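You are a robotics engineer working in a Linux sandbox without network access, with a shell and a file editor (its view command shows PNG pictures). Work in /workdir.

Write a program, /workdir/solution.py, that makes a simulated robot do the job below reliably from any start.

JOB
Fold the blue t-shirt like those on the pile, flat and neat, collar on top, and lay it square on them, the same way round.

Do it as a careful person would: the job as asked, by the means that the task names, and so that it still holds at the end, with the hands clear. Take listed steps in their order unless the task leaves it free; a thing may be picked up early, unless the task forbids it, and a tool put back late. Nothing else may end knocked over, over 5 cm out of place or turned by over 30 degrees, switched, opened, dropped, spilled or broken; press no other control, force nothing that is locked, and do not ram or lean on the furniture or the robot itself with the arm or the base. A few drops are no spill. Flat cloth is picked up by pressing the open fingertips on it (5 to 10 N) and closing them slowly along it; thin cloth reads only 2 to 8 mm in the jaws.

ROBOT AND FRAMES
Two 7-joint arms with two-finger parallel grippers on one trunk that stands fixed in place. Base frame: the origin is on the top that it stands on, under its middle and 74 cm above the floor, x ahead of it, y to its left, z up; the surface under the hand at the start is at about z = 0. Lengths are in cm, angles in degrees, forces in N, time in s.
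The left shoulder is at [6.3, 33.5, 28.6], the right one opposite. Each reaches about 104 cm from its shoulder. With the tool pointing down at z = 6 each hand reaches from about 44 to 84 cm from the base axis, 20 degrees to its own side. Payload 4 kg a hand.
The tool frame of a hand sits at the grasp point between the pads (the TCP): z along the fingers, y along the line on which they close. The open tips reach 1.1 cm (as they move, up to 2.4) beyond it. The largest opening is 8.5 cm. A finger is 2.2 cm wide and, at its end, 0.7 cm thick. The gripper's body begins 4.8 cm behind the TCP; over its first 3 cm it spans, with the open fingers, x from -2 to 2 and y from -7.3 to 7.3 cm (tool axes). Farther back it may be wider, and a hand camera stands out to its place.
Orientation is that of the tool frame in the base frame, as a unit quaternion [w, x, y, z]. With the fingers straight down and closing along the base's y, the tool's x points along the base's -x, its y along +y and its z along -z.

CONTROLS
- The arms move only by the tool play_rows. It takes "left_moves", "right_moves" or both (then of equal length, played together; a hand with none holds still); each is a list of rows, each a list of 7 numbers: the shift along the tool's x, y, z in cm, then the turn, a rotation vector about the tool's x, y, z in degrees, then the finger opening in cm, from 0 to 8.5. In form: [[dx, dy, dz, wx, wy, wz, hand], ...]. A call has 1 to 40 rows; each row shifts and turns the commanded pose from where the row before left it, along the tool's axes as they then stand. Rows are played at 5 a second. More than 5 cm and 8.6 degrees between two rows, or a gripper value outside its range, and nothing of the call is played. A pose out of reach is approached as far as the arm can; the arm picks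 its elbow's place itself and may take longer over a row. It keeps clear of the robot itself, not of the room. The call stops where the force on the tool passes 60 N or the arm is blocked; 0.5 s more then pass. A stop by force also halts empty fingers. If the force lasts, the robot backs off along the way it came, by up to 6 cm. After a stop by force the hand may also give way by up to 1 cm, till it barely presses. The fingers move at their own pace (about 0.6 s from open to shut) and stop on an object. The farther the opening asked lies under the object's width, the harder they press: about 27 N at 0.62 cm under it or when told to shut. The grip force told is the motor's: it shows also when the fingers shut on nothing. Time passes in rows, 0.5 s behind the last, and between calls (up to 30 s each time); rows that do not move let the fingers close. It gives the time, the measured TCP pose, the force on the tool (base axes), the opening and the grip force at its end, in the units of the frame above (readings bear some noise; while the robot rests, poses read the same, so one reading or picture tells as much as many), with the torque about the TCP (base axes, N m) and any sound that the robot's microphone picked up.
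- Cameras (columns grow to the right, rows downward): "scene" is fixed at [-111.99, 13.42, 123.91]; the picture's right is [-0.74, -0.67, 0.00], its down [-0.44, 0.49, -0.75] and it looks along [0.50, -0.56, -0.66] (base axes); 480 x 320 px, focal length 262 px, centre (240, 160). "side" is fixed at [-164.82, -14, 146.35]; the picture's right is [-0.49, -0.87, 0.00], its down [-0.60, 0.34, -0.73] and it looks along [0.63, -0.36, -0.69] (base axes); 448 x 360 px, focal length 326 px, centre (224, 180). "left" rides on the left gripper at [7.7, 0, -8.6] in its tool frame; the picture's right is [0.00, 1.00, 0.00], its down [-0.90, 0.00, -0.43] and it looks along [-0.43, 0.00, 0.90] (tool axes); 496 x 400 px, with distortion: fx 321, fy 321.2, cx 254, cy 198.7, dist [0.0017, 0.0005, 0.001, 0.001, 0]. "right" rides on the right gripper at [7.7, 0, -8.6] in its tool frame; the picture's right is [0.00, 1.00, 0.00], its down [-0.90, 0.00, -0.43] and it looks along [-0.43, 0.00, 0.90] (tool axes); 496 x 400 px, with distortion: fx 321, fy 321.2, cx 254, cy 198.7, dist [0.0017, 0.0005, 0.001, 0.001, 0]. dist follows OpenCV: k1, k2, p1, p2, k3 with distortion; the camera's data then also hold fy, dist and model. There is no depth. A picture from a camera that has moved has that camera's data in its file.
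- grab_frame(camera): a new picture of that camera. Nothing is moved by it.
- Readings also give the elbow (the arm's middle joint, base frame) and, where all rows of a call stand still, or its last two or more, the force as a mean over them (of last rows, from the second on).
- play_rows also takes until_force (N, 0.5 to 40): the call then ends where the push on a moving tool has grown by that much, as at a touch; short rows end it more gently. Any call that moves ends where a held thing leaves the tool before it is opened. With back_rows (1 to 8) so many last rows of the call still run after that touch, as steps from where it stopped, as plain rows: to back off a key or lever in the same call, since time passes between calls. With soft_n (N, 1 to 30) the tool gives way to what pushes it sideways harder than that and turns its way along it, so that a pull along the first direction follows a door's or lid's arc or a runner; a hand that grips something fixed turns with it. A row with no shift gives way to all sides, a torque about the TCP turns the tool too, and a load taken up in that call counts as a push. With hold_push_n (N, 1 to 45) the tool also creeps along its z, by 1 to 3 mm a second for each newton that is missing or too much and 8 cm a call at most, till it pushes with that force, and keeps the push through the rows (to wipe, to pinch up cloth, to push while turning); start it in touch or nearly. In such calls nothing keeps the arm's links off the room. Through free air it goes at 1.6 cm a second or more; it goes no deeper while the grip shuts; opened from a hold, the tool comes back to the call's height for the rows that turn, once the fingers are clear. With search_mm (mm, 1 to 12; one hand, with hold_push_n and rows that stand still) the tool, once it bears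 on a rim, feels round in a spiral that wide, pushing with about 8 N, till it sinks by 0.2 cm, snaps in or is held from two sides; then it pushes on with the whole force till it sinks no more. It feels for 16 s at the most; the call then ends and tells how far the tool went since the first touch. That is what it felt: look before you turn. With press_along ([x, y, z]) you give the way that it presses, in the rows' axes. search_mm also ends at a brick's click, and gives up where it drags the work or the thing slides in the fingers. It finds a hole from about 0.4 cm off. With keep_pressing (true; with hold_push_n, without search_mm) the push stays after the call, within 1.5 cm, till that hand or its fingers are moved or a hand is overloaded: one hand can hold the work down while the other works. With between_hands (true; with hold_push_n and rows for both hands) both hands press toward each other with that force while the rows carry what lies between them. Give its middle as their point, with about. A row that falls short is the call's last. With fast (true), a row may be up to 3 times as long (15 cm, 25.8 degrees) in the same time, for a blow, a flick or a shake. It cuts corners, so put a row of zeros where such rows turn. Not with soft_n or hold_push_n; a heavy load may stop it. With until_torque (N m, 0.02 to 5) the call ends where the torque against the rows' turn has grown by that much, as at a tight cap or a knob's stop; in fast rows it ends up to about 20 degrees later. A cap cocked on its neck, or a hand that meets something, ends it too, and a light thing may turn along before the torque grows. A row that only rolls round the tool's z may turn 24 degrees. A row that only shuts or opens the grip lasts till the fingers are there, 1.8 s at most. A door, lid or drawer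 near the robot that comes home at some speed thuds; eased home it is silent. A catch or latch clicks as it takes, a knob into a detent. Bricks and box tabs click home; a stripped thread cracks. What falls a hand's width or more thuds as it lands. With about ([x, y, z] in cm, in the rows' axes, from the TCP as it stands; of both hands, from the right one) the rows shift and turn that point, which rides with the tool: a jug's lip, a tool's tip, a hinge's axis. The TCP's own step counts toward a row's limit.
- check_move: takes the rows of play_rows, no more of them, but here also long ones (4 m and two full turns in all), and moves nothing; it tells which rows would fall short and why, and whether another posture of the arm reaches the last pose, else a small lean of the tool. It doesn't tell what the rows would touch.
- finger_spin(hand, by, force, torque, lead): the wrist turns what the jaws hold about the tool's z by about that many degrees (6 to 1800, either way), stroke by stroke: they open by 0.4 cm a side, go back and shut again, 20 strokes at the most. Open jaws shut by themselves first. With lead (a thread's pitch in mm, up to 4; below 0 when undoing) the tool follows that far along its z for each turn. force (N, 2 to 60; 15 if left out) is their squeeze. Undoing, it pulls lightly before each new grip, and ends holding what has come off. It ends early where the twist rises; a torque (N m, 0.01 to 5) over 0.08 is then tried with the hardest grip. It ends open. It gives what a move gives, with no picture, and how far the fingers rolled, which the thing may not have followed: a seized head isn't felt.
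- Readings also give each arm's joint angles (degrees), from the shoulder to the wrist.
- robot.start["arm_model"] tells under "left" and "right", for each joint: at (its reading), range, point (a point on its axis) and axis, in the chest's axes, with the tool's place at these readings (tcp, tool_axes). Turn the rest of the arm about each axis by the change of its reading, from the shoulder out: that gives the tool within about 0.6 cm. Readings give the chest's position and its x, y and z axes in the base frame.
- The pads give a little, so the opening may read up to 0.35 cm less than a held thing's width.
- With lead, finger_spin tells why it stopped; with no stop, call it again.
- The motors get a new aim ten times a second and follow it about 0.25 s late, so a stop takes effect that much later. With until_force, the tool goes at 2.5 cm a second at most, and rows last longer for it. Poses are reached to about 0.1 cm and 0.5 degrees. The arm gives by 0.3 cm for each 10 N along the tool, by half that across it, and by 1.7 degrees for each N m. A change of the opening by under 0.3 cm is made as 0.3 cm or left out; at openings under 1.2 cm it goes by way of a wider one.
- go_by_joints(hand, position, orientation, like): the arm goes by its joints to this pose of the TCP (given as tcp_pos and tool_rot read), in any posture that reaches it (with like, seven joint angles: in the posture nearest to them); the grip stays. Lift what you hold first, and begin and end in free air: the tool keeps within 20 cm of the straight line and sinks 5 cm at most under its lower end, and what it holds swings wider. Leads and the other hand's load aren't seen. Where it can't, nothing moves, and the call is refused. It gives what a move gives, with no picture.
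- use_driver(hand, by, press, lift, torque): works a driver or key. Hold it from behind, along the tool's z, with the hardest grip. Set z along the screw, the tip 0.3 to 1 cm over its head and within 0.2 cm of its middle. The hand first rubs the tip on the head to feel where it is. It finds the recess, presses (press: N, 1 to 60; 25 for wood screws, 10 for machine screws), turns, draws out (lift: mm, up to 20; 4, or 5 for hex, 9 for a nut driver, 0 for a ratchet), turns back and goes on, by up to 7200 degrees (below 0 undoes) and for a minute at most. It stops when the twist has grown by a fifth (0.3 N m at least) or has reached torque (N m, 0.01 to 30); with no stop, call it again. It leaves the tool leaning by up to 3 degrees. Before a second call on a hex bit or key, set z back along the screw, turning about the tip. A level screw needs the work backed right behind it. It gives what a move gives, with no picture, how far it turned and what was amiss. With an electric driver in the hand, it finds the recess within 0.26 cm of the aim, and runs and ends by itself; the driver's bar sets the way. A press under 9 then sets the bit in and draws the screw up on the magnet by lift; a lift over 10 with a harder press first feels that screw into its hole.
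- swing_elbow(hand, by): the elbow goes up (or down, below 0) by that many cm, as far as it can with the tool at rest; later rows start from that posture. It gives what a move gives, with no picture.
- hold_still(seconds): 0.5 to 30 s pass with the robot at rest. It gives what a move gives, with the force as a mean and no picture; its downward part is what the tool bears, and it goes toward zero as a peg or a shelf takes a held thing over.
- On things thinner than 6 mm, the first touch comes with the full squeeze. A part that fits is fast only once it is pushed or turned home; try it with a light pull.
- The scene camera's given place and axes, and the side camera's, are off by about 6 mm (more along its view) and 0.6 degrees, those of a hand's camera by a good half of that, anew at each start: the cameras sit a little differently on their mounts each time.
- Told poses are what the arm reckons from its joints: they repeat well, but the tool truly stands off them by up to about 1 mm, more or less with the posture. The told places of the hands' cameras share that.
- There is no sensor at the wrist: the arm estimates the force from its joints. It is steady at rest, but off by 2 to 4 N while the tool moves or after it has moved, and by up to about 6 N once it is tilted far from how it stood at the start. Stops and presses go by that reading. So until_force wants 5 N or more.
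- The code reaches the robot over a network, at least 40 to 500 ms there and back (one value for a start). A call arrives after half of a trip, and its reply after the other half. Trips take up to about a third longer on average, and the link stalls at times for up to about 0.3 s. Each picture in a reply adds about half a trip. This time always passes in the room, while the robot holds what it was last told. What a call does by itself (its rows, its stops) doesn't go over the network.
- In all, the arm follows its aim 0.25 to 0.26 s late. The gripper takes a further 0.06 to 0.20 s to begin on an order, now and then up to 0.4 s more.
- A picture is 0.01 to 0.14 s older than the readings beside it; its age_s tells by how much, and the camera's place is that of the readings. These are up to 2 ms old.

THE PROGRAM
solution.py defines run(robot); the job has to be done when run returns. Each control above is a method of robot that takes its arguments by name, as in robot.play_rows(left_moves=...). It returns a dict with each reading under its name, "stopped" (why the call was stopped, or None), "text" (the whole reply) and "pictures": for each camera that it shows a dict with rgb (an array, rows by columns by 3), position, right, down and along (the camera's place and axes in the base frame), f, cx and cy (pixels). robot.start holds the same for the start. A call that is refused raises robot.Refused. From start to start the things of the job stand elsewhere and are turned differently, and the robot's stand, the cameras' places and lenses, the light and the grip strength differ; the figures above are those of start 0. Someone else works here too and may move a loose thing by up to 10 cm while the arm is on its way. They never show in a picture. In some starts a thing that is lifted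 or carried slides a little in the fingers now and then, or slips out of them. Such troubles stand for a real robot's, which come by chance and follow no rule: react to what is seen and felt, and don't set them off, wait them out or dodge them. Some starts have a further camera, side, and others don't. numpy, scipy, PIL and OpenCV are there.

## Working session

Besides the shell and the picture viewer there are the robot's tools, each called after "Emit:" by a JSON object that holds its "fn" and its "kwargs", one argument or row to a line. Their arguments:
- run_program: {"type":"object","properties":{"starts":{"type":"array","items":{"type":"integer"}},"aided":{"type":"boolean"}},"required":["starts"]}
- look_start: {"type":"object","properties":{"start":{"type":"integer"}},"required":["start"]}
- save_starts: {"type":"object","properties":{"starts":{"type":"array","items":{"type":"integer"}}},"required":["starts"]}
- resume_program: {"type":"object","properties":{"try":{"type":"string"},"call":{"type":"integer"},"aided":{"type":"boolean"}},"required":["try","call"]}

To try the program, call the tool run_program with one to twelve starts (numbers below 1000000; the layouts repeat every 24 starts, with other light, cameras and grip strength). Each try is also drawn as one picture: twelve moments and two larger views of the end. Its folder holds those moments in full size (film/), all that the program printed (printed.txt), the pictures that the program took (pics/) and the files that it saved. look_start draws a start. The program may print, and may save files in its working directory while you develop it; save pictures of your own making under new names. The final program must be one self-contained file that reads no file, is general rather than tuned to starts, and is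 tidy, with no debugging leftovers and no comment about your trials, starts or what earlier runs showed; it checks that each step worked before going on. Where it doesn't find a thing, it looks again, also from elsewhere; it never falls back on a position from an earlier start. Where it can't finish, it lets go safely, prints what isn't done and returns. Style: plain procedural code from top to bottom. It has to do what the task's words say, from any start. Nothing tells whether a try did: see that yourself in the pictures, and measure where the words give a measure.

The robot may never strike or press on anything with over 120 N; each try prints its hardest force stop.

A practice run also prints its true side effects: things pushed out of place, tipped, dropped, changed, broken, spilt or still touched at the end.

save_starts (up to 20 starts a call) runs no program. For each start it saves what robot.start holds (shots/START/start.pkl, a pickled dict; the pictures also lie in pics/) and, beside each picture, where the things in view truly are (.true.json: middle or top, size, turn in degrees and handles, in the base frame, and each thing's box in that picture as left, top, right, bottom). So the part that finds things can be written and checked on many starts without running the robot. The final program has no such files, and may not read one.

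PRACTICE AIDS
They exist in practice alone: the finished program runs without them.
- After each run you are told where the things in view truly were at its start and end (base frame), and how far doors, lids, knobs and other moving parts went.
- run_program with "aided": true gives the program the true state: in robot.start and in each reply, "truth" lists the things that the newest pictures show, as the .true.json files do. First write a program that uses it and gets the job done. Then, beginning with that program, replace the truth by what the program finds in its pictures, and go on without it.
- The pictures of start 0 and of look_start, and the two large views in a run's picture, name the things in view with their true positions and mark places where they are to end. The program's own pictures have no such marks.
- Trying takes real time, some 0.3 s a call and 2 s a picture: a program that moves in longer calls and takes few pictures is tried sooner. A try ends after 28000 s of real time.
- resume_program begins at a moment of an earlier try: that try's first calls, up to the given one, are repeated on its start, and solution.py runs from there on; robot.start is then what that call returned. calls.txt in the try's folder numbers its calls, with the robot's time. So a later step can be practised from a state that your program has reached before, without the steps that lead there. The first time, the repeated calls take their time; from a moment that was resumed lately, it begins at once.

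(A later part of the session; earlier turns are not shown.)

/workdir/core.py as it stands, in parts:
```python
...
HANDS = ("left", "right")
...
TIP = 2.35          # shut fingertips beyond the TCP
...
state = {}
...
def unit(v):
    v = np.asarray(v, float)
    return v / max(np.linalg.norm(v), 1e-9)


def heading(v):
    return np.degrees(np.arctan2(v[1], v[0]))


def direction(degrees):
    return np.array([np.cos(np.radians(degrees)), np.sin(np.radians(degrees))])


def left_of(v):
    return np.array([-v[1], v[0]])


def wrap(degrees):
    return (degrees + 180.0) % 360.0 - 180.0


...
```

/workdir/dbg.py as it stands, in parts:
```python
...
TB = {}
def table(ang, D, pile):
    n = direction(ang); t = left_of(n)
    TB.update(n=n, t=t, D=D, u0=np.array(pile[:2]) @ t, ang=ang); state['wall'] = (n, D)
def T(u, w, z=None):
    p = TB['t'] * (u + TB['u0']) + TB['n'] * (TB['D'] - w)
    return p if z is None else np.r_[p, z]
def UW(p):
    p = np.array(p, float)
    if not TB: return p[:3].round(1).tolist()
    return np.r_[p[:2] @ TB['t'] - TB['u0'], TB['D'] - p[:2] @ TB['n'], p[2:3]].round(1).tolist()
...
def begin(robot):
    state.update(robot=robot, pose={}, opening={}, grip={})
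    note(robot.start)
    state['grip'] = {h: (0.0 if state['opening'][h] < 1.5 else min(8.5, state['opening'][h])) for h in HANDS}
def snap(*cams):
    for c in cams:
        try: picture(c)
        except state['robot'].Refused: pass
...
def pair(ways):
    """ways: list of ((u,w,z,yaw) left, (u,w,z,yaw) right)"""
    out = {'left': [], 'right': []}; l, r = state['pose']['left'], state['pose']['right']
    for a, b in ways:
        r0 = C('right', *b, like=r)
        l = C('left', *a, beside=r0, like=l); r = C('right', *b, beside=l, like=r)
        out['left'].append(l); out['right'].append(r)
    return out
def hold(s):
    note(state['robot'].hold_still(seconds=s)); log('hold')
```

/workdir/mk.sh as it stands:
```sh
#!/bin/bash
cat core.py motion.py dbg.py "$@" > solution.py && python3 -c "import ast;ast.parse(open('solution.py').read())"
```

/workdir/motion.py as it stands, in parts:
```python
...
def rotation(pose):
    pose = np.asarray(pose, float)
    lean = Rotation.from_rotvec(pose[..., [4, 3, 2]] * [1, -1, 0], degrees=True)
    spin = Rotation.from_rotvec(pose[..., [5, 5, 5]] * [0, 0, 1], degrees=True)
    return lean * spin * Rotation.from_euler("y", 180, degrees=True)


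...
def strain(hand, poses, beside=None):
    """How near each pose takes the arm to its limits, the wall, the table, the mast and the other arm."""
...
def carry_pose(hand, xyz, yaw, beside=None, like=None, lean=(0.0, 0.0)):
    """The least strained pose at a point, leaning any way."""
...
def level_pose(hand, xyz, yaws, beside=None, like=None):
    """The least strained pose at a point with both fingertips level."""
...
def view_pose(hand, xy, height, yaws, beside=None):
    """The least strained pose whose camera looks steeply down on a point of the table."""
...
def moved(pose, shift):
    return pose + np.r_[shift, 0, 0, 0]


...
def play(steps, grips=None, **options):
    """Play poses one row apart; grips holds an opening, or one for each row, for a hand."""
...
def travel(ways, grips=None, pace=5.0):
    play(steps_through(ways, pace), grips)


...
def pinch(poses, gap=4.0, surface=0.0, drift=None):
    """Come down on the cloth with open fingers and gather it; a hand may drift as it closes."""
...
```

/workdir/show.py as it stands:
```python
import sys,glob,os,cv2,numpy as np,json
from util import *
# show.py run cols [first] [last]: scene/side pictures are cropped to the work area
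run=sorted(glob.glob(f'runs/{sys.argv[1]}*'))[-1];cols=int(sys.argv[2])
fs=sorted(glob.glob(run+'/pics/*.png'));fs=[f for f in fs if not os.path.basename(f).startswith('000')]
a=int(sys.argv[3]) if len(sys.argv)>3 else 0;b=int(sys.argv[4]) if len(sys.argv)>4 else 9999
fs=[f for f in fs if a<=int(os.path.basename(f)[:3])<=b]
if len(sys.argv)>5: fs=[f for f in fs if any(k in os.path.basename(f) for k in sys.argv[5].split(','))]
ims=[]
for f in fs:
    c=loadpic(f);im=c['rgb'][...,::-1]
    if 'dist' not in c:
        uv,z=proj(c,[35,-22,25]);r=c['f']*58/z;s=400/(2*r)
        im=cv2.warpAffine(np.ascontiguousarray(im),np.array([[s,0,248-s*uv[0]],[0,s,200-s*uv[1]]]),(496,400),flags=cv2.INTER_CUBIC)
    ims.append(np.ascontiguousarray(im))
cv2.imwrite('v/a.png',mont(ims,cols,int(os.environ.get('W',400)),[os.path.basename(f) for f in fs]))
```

View /workdir/v/b.png

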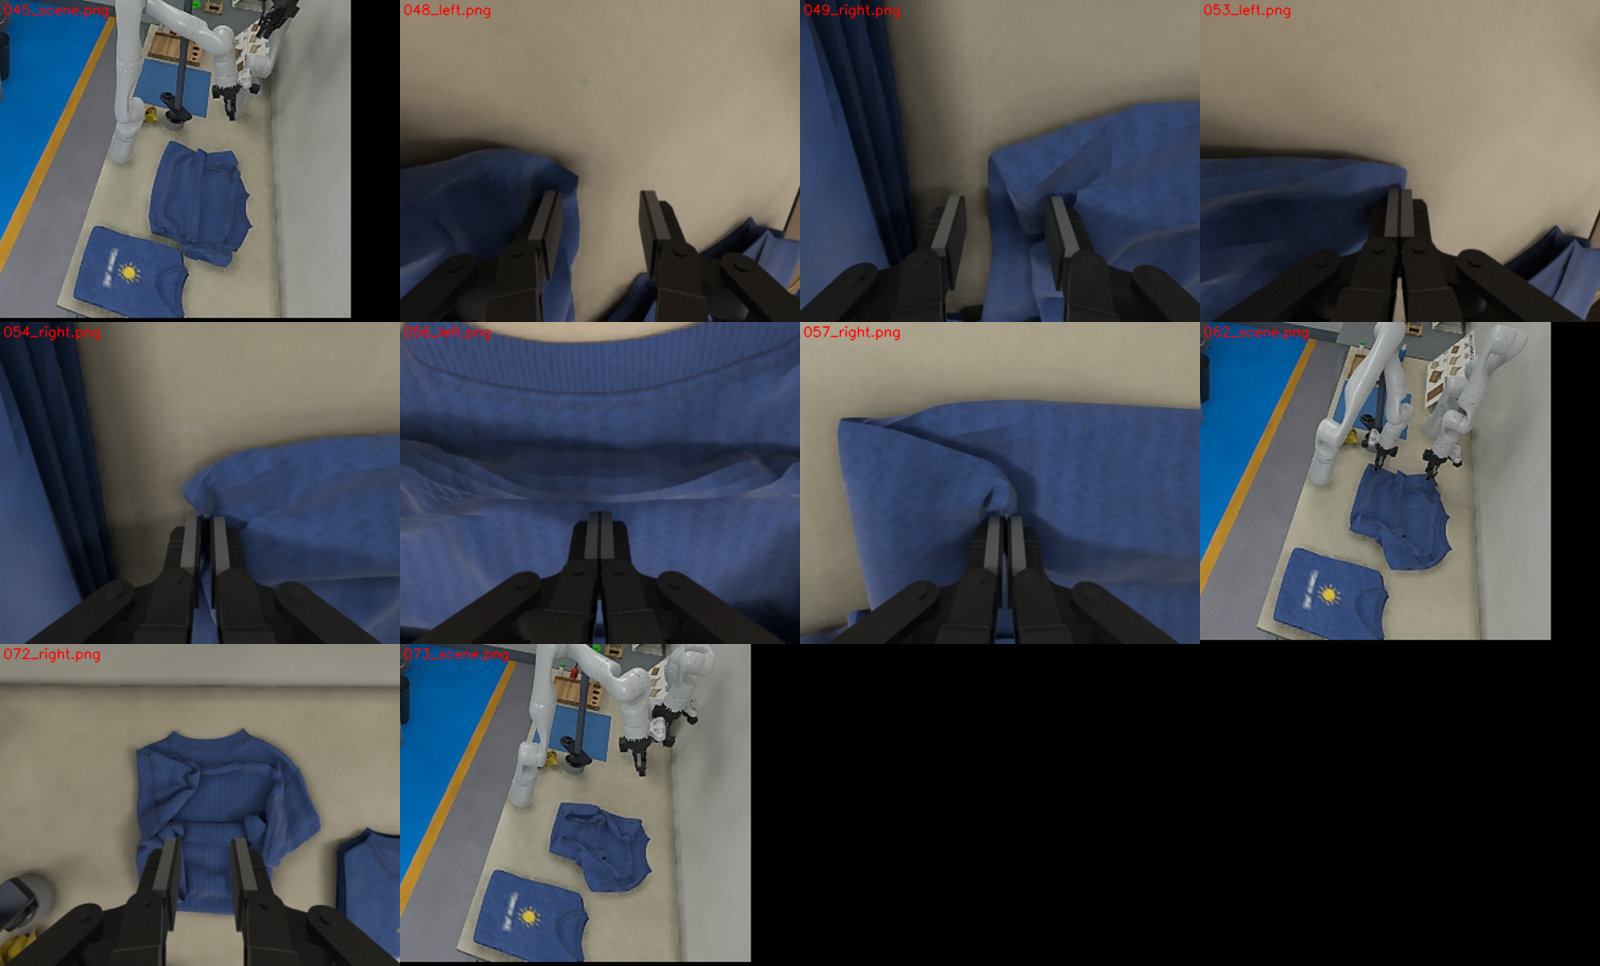

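View /workdir/v/a.png

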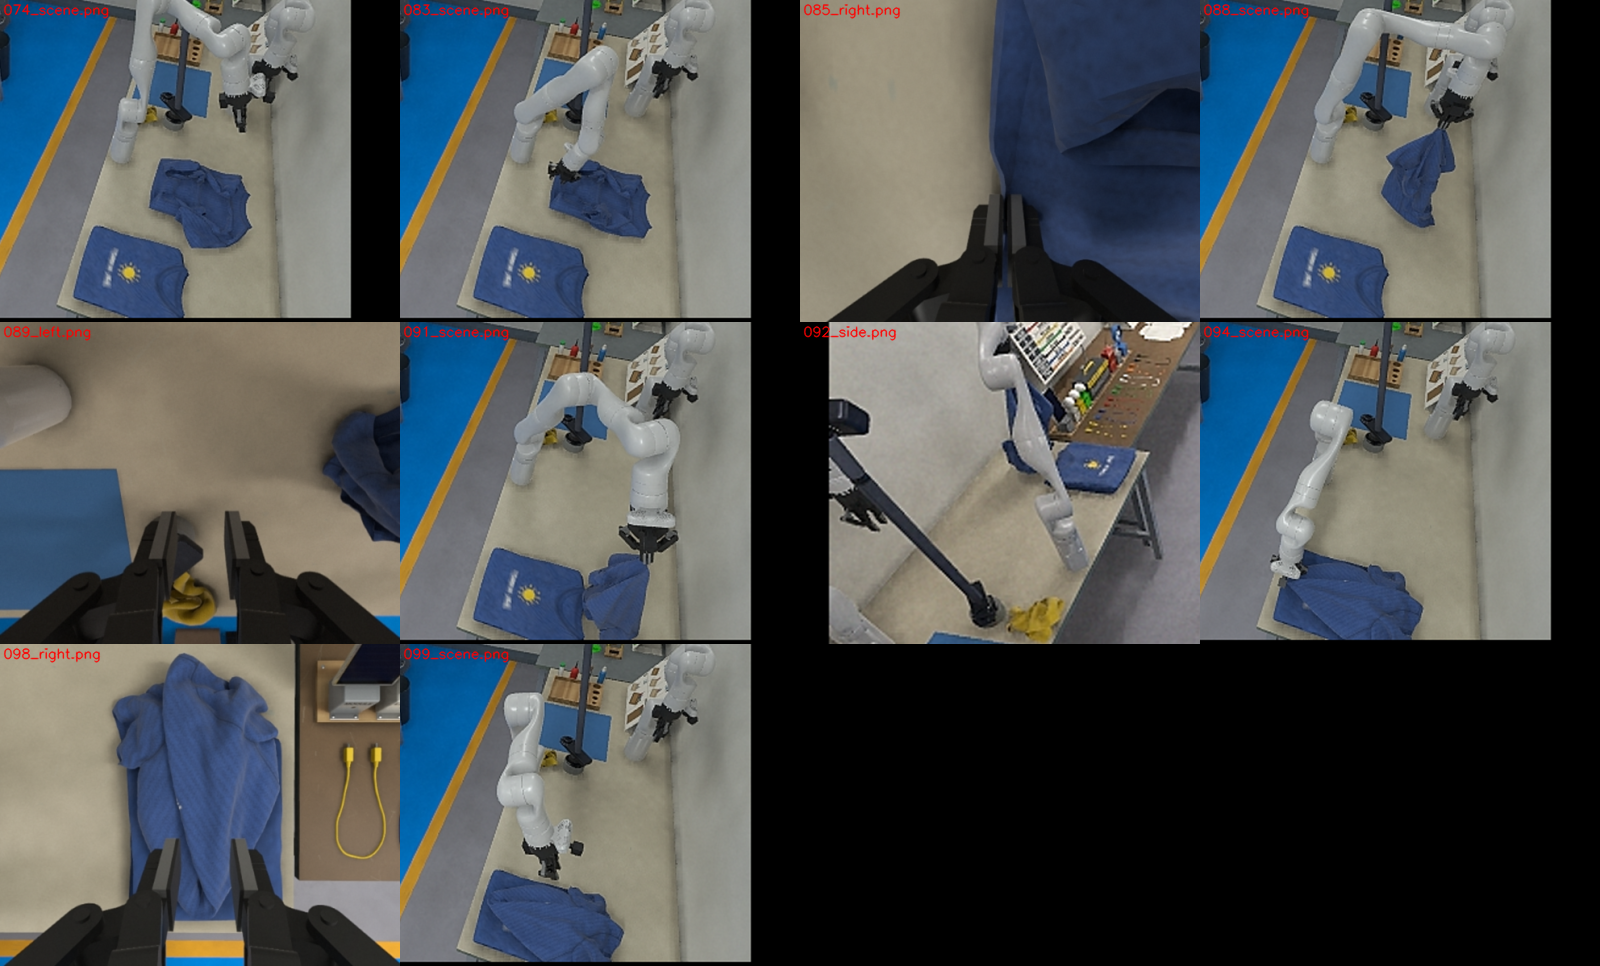

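```bash
cd /workdir
tail -4 runs/011_start5/calls.txt
cat > e3.py <<'EOF'


def run(robot):
    table(45, 44.125, (56.8, -60.3)); begin(robot)
    gl = level_pose('left', T(52, 38.5, 2.4), [135])
    gr = level_pose('right', T(28.5, 38.5, 2.4), [135], gl)
    travel({'left': [moved(gl, [0, 0, 12])], 'right': [moved(gr, [0, 0, 12])]}, {h: 5.0 for h in HANDS}, 8)
    pinch({'left': gl, 'right': gr}, gap=5.0)
    y = 90
    travel(pair([((52, w, z, y), (28.5, w, z, y)) for w, z in [(37, 8), (30, 22), (24, 36), (22, 48)]]), None, 4)
    snap('scene', 'side')
    Y = -direction(42); X = -left_of(Y); O = np.array([56.8, -60.3]) - 18.6 * Y
    S = lambda x, y: UW(O + x * X + y * Y)
    travel(pair([((32, 26, 48, y), (8.5, 26, 48, y)), ((*S(11.8, -1), 48, y), (*S(-11.8, -1), 48, y))]), None, 4)
    hold(0.5)
    snap('scene', 'side')
    travel(pair([((*S(11.8, a), z, y - 10), (*S(-11.8, a), z, y)) for a, z in [(-1, 43), (8, 33), (18, 23), (28, 13), (35, 7.5)]]), None, 3.5)
    snap('scene')
    l, r = state['pose']['left'], state['pose']['right']
    play({'left': [l] * 3 + [moved(l, [-1, 2, 3]), moved(l, [-3, 7, 8]), moved(l, [-6, 15, 13])], 'right': [r] * 3 + [moved(r, [0, 0, z]) for z in (3, 8, 13)]}, {h: 3.0 for h in HANDS})
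    pr = view_pose('right', T(0, 46), 50, [135])
    pl = carry_pose('left', T(50, 25, 30), 135, pr)
    travel({'left': [pl], 'right': [pr]}, {h: 8.5 for h in HANDS}, 9)
    snap('right', 'scene', 'side')
EOF
./mk.sh e3.py
```

```text
35 74.9 s grab_frame
36 76.9 s play_rows
37 77.0 s grab_frame
38 77.2 s grab_frame
```

Emit:
{"fn": "resume_program", "kwargs": {
  "try": "011_start5",
  "call": 36,
  "aided": true
}}

```text
start 5: the program ran to its end; ended at 105 s after 16 calls; force stops 0; side effects: none; picture: runs/012_start5/film.png
truly, at the start (base frame, cm): blue t-shirt middle [36.2, -25.6, 3.3], its own corners (two of the hem, then the upper outer ends) [[36.2, -47.4, 0.2], [17.9, -15.3, 0.2], [42.3, -14.1, 0.1], [46.3, -25.8, 0.1]], the middle of its top edge [39.7, -24.4, 7.3], 25% lying open; folded blue t-shirt middle [56.8, -60.3, 2.9], turned -48.0 degrees; folded blue t-shirt middle [58.0, -59.1, 0.9], turned -50.0 degrees
truly, at the end (base frame, cm): blue t-shirt middle [53.3, -64.0, 5.6], its own corners (two of the hem, then the upper outer ends) [[49.4, -63.5, 6.4], [64.2, -69.7, 4.1], [66.7, -63.0, 4.0], [55.3, -46.2, 4.0]], the middle of its top edge [66.6, -52.2, 4.1], 30% lying open; folded blue t-shirt middle [56.8, -60.3, 2.9], turned -48.0 degrees; folded blue t-shirt middle [58.0, -59.1, 0.9], turned -50.0 degrees
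[140s t=79.5] play  l:[52.1, 38.4, 14.4] [0, 0, 135] Fz-0.8 o5.05 r:[28.3, 38.3, 14.5] [0, 0, 135] Fz1.4 o5.05
      J [74, 40, 10, 80, -7, 61, -18] dE2 c0 [16, 21, 24, 116, -12, 45, -30] dE4 c0
[168s t=83.7] play  l:[51.7, 38.7, 3.1] [0, -1, 135] Fz9.4 o0.81 r:[28.5, 38.5, 3.0] [0, 0, 135] Fz13.1 o0.76
      J [74, 50, 9, 85, -10, 46, -16] dE2 c0 [9, 36, 15, 122, -22, 24, -21] dE4 c0
[197s t=88.2] play  l:[51.7, 22.2, 47.3] [3, -7, 135] Fz0.6 o0.76 r:[28.5, 22.0, 47.4] [8, 0, 135] Fz-0.8 o0.73
      J [56, 24, 12, 45, -8, 104, -2] dE1 c0 [26, 22, 24, 50, -9, 102, -51] dE3 c0
   own [[46.2, 22.1, 34.6], [26.5, 22.9, 28.3], [33.0, 22.1, 22.1], [52.8, 25.6, 16.9]] neck [38.7, 19.0, 13.3] open 0.11 top 47.5
   own [[46.3, 22.2, 34.6], [26.5, 23.1, 28.3], [33.0, 22.3, 22.1], [53.2, 25.3, 16.8]] neck [38.8, 19.2, 13.3] open 0.11 top 47.5
[218s t=91.8] play  l:[10.8, 26.3, 47.9] [41, -54, 135] Fz-0.3 o0.73 r:[-12.9, 27.6, 48.1] [44, -5, 135] Fz-0.5 o0.73
      J [53, 49, 11, 35, -19, 29, 4] dE1 c2 [-14, 38, 23, 38, -30, 65, -15] dE3 c0
[223s t=93.0] hold  l:[10.8, 26.4, 48.0] [41, -54, 135] Fz-1.7 o0.73 r:[-12.8, 27.6, 48.1] [44, -6, 135] Fz0.5 o0.73
      J [54, 49, 11, 35, -19, 29, 4] dE1 c2 [-13, 37, 23, 39, -30, 64, -15] dE3 c0
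   own [[3.3, 26.8, 38.7], [-15.7, 28.9, 28.0], [-12.3, 24.1, 23.0], [8.8, 24.9, 19.1]] neck [-1.7, 25.5, 16.8] open 0.11 top 50.8
   own [[3.3, 26.9, 38.7], [-16.1, 28.9, 28.1], [-12.4, 24.1, 22.9], [7.9, 25.1, 19.0]] neck [-1.8, 25.8, 16.9] open 0.11 top 50.8
[258s t=98.5] play  l:[12.3, 62.3, 7.5] [20, -74, 125] Fz1.7 o0.73 r:[-11.0, 63.5, 7.7] [0, 0, 135] Fz3.9 o0.73
      J [65, 94, -36, 24, 10, -10, 9] dE5 c21 [-37, 61, 24, 51, -22, 72, 11] dE5 c0
   own [[3.2, 54.3, 6.5], [-12.0, 48.1, 4.1], [-8.9, 41.5, 4.2], [11.0, 37.7, 4.0]] neck [-1.2, 33.9, 4.1] open 0.29 top 11.1
[271s t=101.4] play  l:[27.2, 55.9, 20.4] [20, -74, 125] Fz0.6 o3.0 r:[-11.0, 63.6, 20.5] [0, 0, 135] Fz1.0 o3.0
      J [54, 61, -33, 85, -5, -38, 12] dE12 c0 [-38, 56, 26, 37, -22, 90, 9] dE4 c1
[273s t=104.3] play  l:[50.0, 25.0, 30.2] [0, 0, 135] Fz1.3 o8.53 r:[5.6, 46.0, 39.8] [10, -11, 135] Fz-0.5 o8.53
      J [58, 30, 7, 67, -4, 83, -7] dE1 c0 [-3, 20, 30, 69, -6, 79, -14] dE4 c0
   own [[3.0, 54.1, 6.4], [-11.9, 48.0, 4.1], [-8.9, 41.5, 4.0], [11.0, 37.7, 4.0]] neck [-1.2, 33.9, 4.1] open 0.3 top 10.5
```

```bash
cd /workdir; W=530 python3 show.py 012 3
```

```text
(no output)
```

View /workdir/v/a.png

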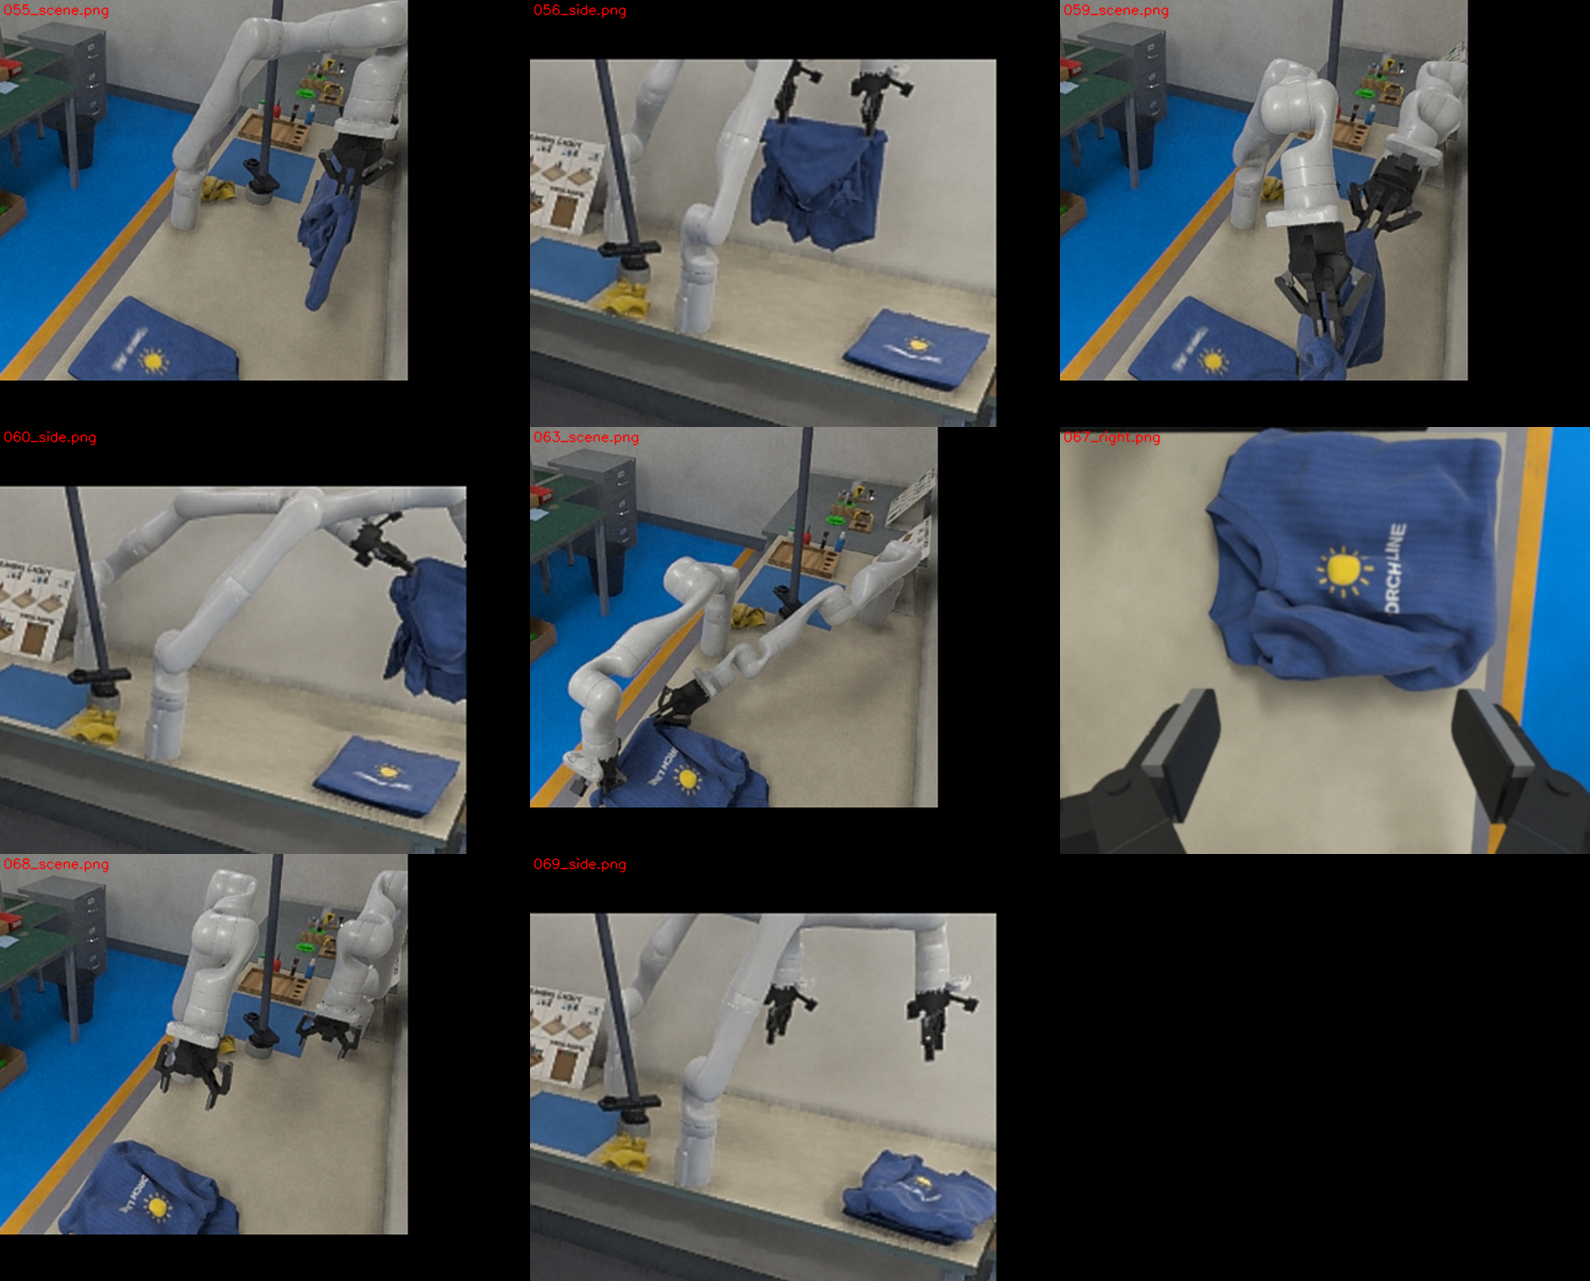

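```bash
cd /workdir
cat >> motion.py <<'EOF'


def pose_of(position, turn, near_yaw):
    """Poses from rotations, with the yaw nearest to the given one."""
    axis = turn.apply([0, 0, 1])
    size = np.degrees(np.arccos(np.clip(-axis[..., 2:], -1, 1)))
    lean = axis[..., :2] / np.maximum(np.linalg.norm(axis[..., :2], axis=-1, keepdims=True), 1e-9) * size
    upright = Rotation.from_rotvec(lean[..., [1, 0, 0]] * [-1, 1, 0], degrees=True) * turn
    side = upright.apply([-1, 0, 0])
    yaw = near_yaw + wrap(np.degrees(np.arctan2(side[..., 1], side[..., 0])) - near_yaw)
    return np.concatenate([position, lean, yaw[..., None]], -1)


def hinged_pose(hand, tip, grasp, turn=0.0, beside=None, like=None, toward=None):
    """The least strained pose of a hand that holds a fold; the fold is a hinge for it."""
    hinge, skew = [a.ravel() for a in np.meshgrid(np.arange(-84, 85, 4.0), np.arange(-28, 29, 4.0))]
    turns = (Rotation.from_euler("z", turn, degrees=True)
             * Rotation.from_rotvec(np.outer(hinge, np.r_[direction(grasp[5]), 0]), degrees=True)
             * rotation(grasp) * Rotation.from_rotvec(np.outer(skew, [0, 1, 0]), degrees=True))
    poses = pose_of(tip - TIP * turns.apply([0, 0, 1]), turns, grasp[5] + turn)
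    wanted = 0.0 if toward is None else toward @ direction(grasp[5] + turn + 90)
    cost = strain(hand, poses, beside) + 0.002 * (hinge - wanted) ** 2 + 0.05 * skew ** 2
    if like is not None:
        cost += 0.002 * ((poses[:, 3:5] - like[3:5]) ** 2).sum(1)
    return poses[cost.argmin()]


def carry(grasps, stations, pace=4.0):
    """Take a fold held at two places through stations of (left tip, right tip, wanted lean)."""
    ways = {hand: [] for hand in HANDS}
    last = dict(state["pose"])
    first = heading(grasps["left"][:2] - grasps["right"][:2])
    for left, right, toward in stations:
        turn = wrap(heading(left - right) - first)
        draft = hinged_pose("right", right, grasps["right"], turn, None, last["right"], toward)
        last["left"] = hinged_pose("left", left, grasps["left"], turn, draft, last["left"], toward)
        last["right"] = hinged_pose("right", right, grasps["right"], turn, last["left"], last["right"], toward)
        for hand in HANDS:
            ways[hand].append(last[hand])
    travel(ways, None, pace)


def let_go(hands=HANDS, gap=3.0, rise=10.0):
    """Open, then draw back along the fingers and up."""
    steps = {}
    for hand in hands:
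        pose = state["pose"][hand]
        away = unit(np.array([0, 0, 0.7]) - rotation(pose).apply([0, 0, 1]))
        steps[hand] = [moved(pose, away * rise * share) for share in (0, 0, 0, 0.15, 0.5, 1)]
    play(steps, {hand: gap for hand in hands})


def tip_of(pose):
    return pose[:3] + TIP * rotation(pose).apply([0, 0, 1])
EOF
cat > e4.py <<'EOF'


def grasp_line(pl, pr, gap=4.0, leans={}):
    along = heading(pl - pr); g = {}
    for h, p in (('left', pl), ('right', pr)):
        yaws = along + np.arange(-360, 541, 180)
        g[h] = level_pose(h, np.r_[p, 2.4], yaws, g.get('left'), like=state['pose'][h][5])
        if h in leans: g[h][3:5] = leans[h] * direction(along)
        g[h][:2] -= tip_of(g[h])[:2] - p
    travel({h: [moved(g[h], [0, 0, 10])] for h in HANDS}, {h: gap for h in HANDS}, 8)
    pinch(g, gap)
    return g

def overview(u=40, w=22):
    pr = view_pose('right', T(u, w), 55, [TB['ang'] + 180])
    pl = carry_pose('left', T(72, 18, 38), state['pose']['left'][5], pr)
    travel({'left': [pl], 'right': [pr]}, {h: 8.5 for h in HANDS}, 9)
    snap('right', 'scene')

def run(robot):
    table(45, 44.125, (56.8, -60.3)); begin(robot)
    O = T(39.7, 2.3); Y = unit(T(40.6, 22.3) - O); X = -left_of(Y)
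    S = lambda x, y, z=None: O + x * X + y * Y if z is None else np.r_[O + x * X + y * Y, z]
    g = grasp_line(S(20, 34.5), S(-20, 34.5))
    carry(g, [(S(20, y, z), S(-20, y, z), None) for y, z in [(33, 4), (22, 17), (6, 32)]])
    snap('scene', 'side')
    carry(g, [(S(20, y, z), S(-20, y, z), t) for y, z, t in [(6, 30, None), (20, 16, None), (31, 5, -20 * Y), (34.5, 1, -30 * Y)]], 3.5)
    let_go()
    overview()
    g = grasp_line(S(13.5, 7.5), S(13.5, 31.5))
    L = lambda u, z, t=None: (T(u, 10.5, z), T(u, 34.5, z), t)
    carry(g, [L(52, 5), L(46, 20), L(45, 52)])
    snap('scene', 'side')
    carry(g, [L(44, 50), L(21, 27), L(34, 14), L(44, 4.5, -20 * X), L(47.5, 1, -30 * X)], 3.5)
    let_go()
    overview(34)
    snap('side')
EOF
./mk.sh e4.py
```

```text
(no output)
```

Emit:
{"fn": "resume_program", "kwargs": {
  "try": "010_start5",
  "call": 19,
  "aided": true
}}

```text
start 5: the program ran to its end; ended at 93 s after 21 calls; force stops 0; side effects: none; picture: runs/013_start5/film.png
truly, at the start (base frame, cm): blue t-shirt middle [36.2, -25.6, 3.3], its own corners (two of the hem, then the upper outer ends) [[36.2, -47.4, 0.2], [17.9, -15.3, 0.2], [42.3, -14.1, 0.1], [46.3, -25.8, 0.1]], the middle of its top edge [39.7, -24.4, 7.3], 25% lying open; folded blue t-shirt middle [56.8, -60.3, 2.9], turned -48.0 degrees; folded blue t-shirt middle [58.0, -59.1, 0.9], turned -50.0 degrees
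truly, at the end (base frame, cm): blue t-shirt middle [49.8, -17.8, 1.5], its own corners (two of the hem, then the upper outer ends) [[57.4, -4.8, 0.5], [62.9, -10.6, 0.4], [50.1, -11.1, 0.1], [53.6, -16.8, 0.9]], the middle of its top edge [61.1, -5.5, 0.4], 27% lying open
7 c0
   own [[62.2, 14.5, 0.5], [18.1, 13.6, 0.6], [18.6, 9.3, 8.4], [66.0, 4.2, 9.4]] neck [40.7, 4.2, 0.2] open 0.14 top 33.1
   own [[62.2, 14.5, 0.5], [18.1, 13.6, 0.6], [18.6, 9.8, 8.3], [66.7, 5.4, 9.4]] neck [40.7, 4.2, 0.2] open 0.14 top 33.1
[77s t=58.1] play  l:[61.3, 36.3, 3.4] [9, 8, 133] Fz2.1 o0.27 r:[21.3, 38.2, 3.0] [15, 14, 313] Fz0.9 o0.19
      J [86, 44, 13, 99, 2, 43, -31] dE4 c0 [-47, 45, -35, 122, 29, 12, 126] dE13 c0
[86s t=60.5] play  l:[61.3, 37.6, 13.3] [9, 8, 133] Fz-1.2 o3.0 r:[21.5, 40.3, 12.7] [15, 14, 312] Fz-1.0 o3.0
      J [87, 35, 13, 94, 4, 58, -31] dE3 c0 [-63, 35, -54, 119, 22, 29, 131] dE16 c1
[88s t=63.3] play  l:[71.9, 18.0, 38.0] [0, 0, 133] Fz-0.3 o8.53 r:[39.9, 27.8, 44.8] [10, 11, 225] Fz-0.6 o8.53
      J [67, -2, 19, 96, 1, 87, -1] dE1 c0 [-29, 2, -46, 81, -6, 84, 28] dE1 c0
   own [[62.8, 15.1, 0.4], [17.7, 14.3, 0.3], [18.0, 15.4, 1.5], [65.5, 12.7, 1.9]] neck [40.8, 4.2, 0.3] open 0.45 top 5.5
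[90s t=66.9] play  l:[53.5, 9.2, 12.4] [0, 0, 42] Fz-0.9 o3.97 r:[54.5, 33.2, 12.4] [0, 0, 222] Fz0.2 o4.08
      J [24, 37, -19, 93, 15, 53, 89] dE6 c0 [10, 22, -42, 127, 24, 39, -27] dE9 c0
[141s t=75.9] play  l:[53.2, 9.1, 2.9] [0, 0, 42] Fz7.0 o0.81 r:[54.7, 33.0, 2.8] [0, 0, 222] Fz13.2 o0.76
      J [26, 46, -16, 97, 19, 40, 86] dE6 c0 [28, 35, -22, 133, 41, 19, -43] dE7 c0
[167s t=79.7] play  l:[46.0, 10.4, 53.6] [17, -17, 45] Fz-0.9 o0.43 r:[45.0, 34.7, 53.8] [11, 0, 226] Fz-0.6 o0.27
      J [26, 24, -24, 39, 10, 95, 92] dE4 c0 [-30, -5, -50, 67, -1, 106, 25] dE3 c0
   own [[44.5, 8.5, 41.1], [45.3, 7.7, 15.3], [40.3, 16.6, 4.1], [50.2, 17.9, 33.1]] neck [43.8, 5.0, 39.8] open 0.1 top 53.2
   own [[44.5, 8.4, 41.1], [45.3, 7.9, 15.3], [40.8, 16.5, 4.1], [50.6, 17.7, 33.2]] neck [44.8, 5.4, 39.7] open 0.1 top 53.2
[204s t=86.2] play  l:[48.1, 10.5, 3.4] [18, -18, 45] Fz3.8 o0.43 r:[48.1, 34.4, 3.4] [14, -14, 225] Fz2.4 o0.27
      J [32, 42, -6, 113, 21, 0, 78] dE3 c0 [53, 34, 1, 136, 59, 23, -64] dE0 c0
[217s t=89.0] play  l:[50.6, 10.5, 12.8] [17, -17, 45] Fz1.7 o3.05 r:[50.2, 34.4, 13.1] [14, -14, 225] Fz-0.5 o2.97
      J [24, 29, -17, 114, 20, 15, 80] dE5 c0 [45, 18, -13, 130, 36, 43, -42] dE3 c0
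[218s t=92.2] play  l:[72.0, 17.9, 38.0] [0, 0, 45] Fz0.7 o8.53 r:[33.9, 27.8, 44.7] [10, 11, 225] Fz0.0 o8.53
      J [18, -2, -28, 95, -1, 87, 89] dE0 c0 [10, 5, 4, 78, -10, 86, 38] dE0 c0
   own [[38.8, 6.9, 0.5], [30.8, 7.1, 0.4], [39.5, 16.5, 0.1], [33.0, 18.1, 0.9]] neck [35.7, 4.8, 0.4] open 0.27 top 6.3
```

```bash
cd /workdir; W=530 python3 show.py 013 3
```

```text
(no output)
```

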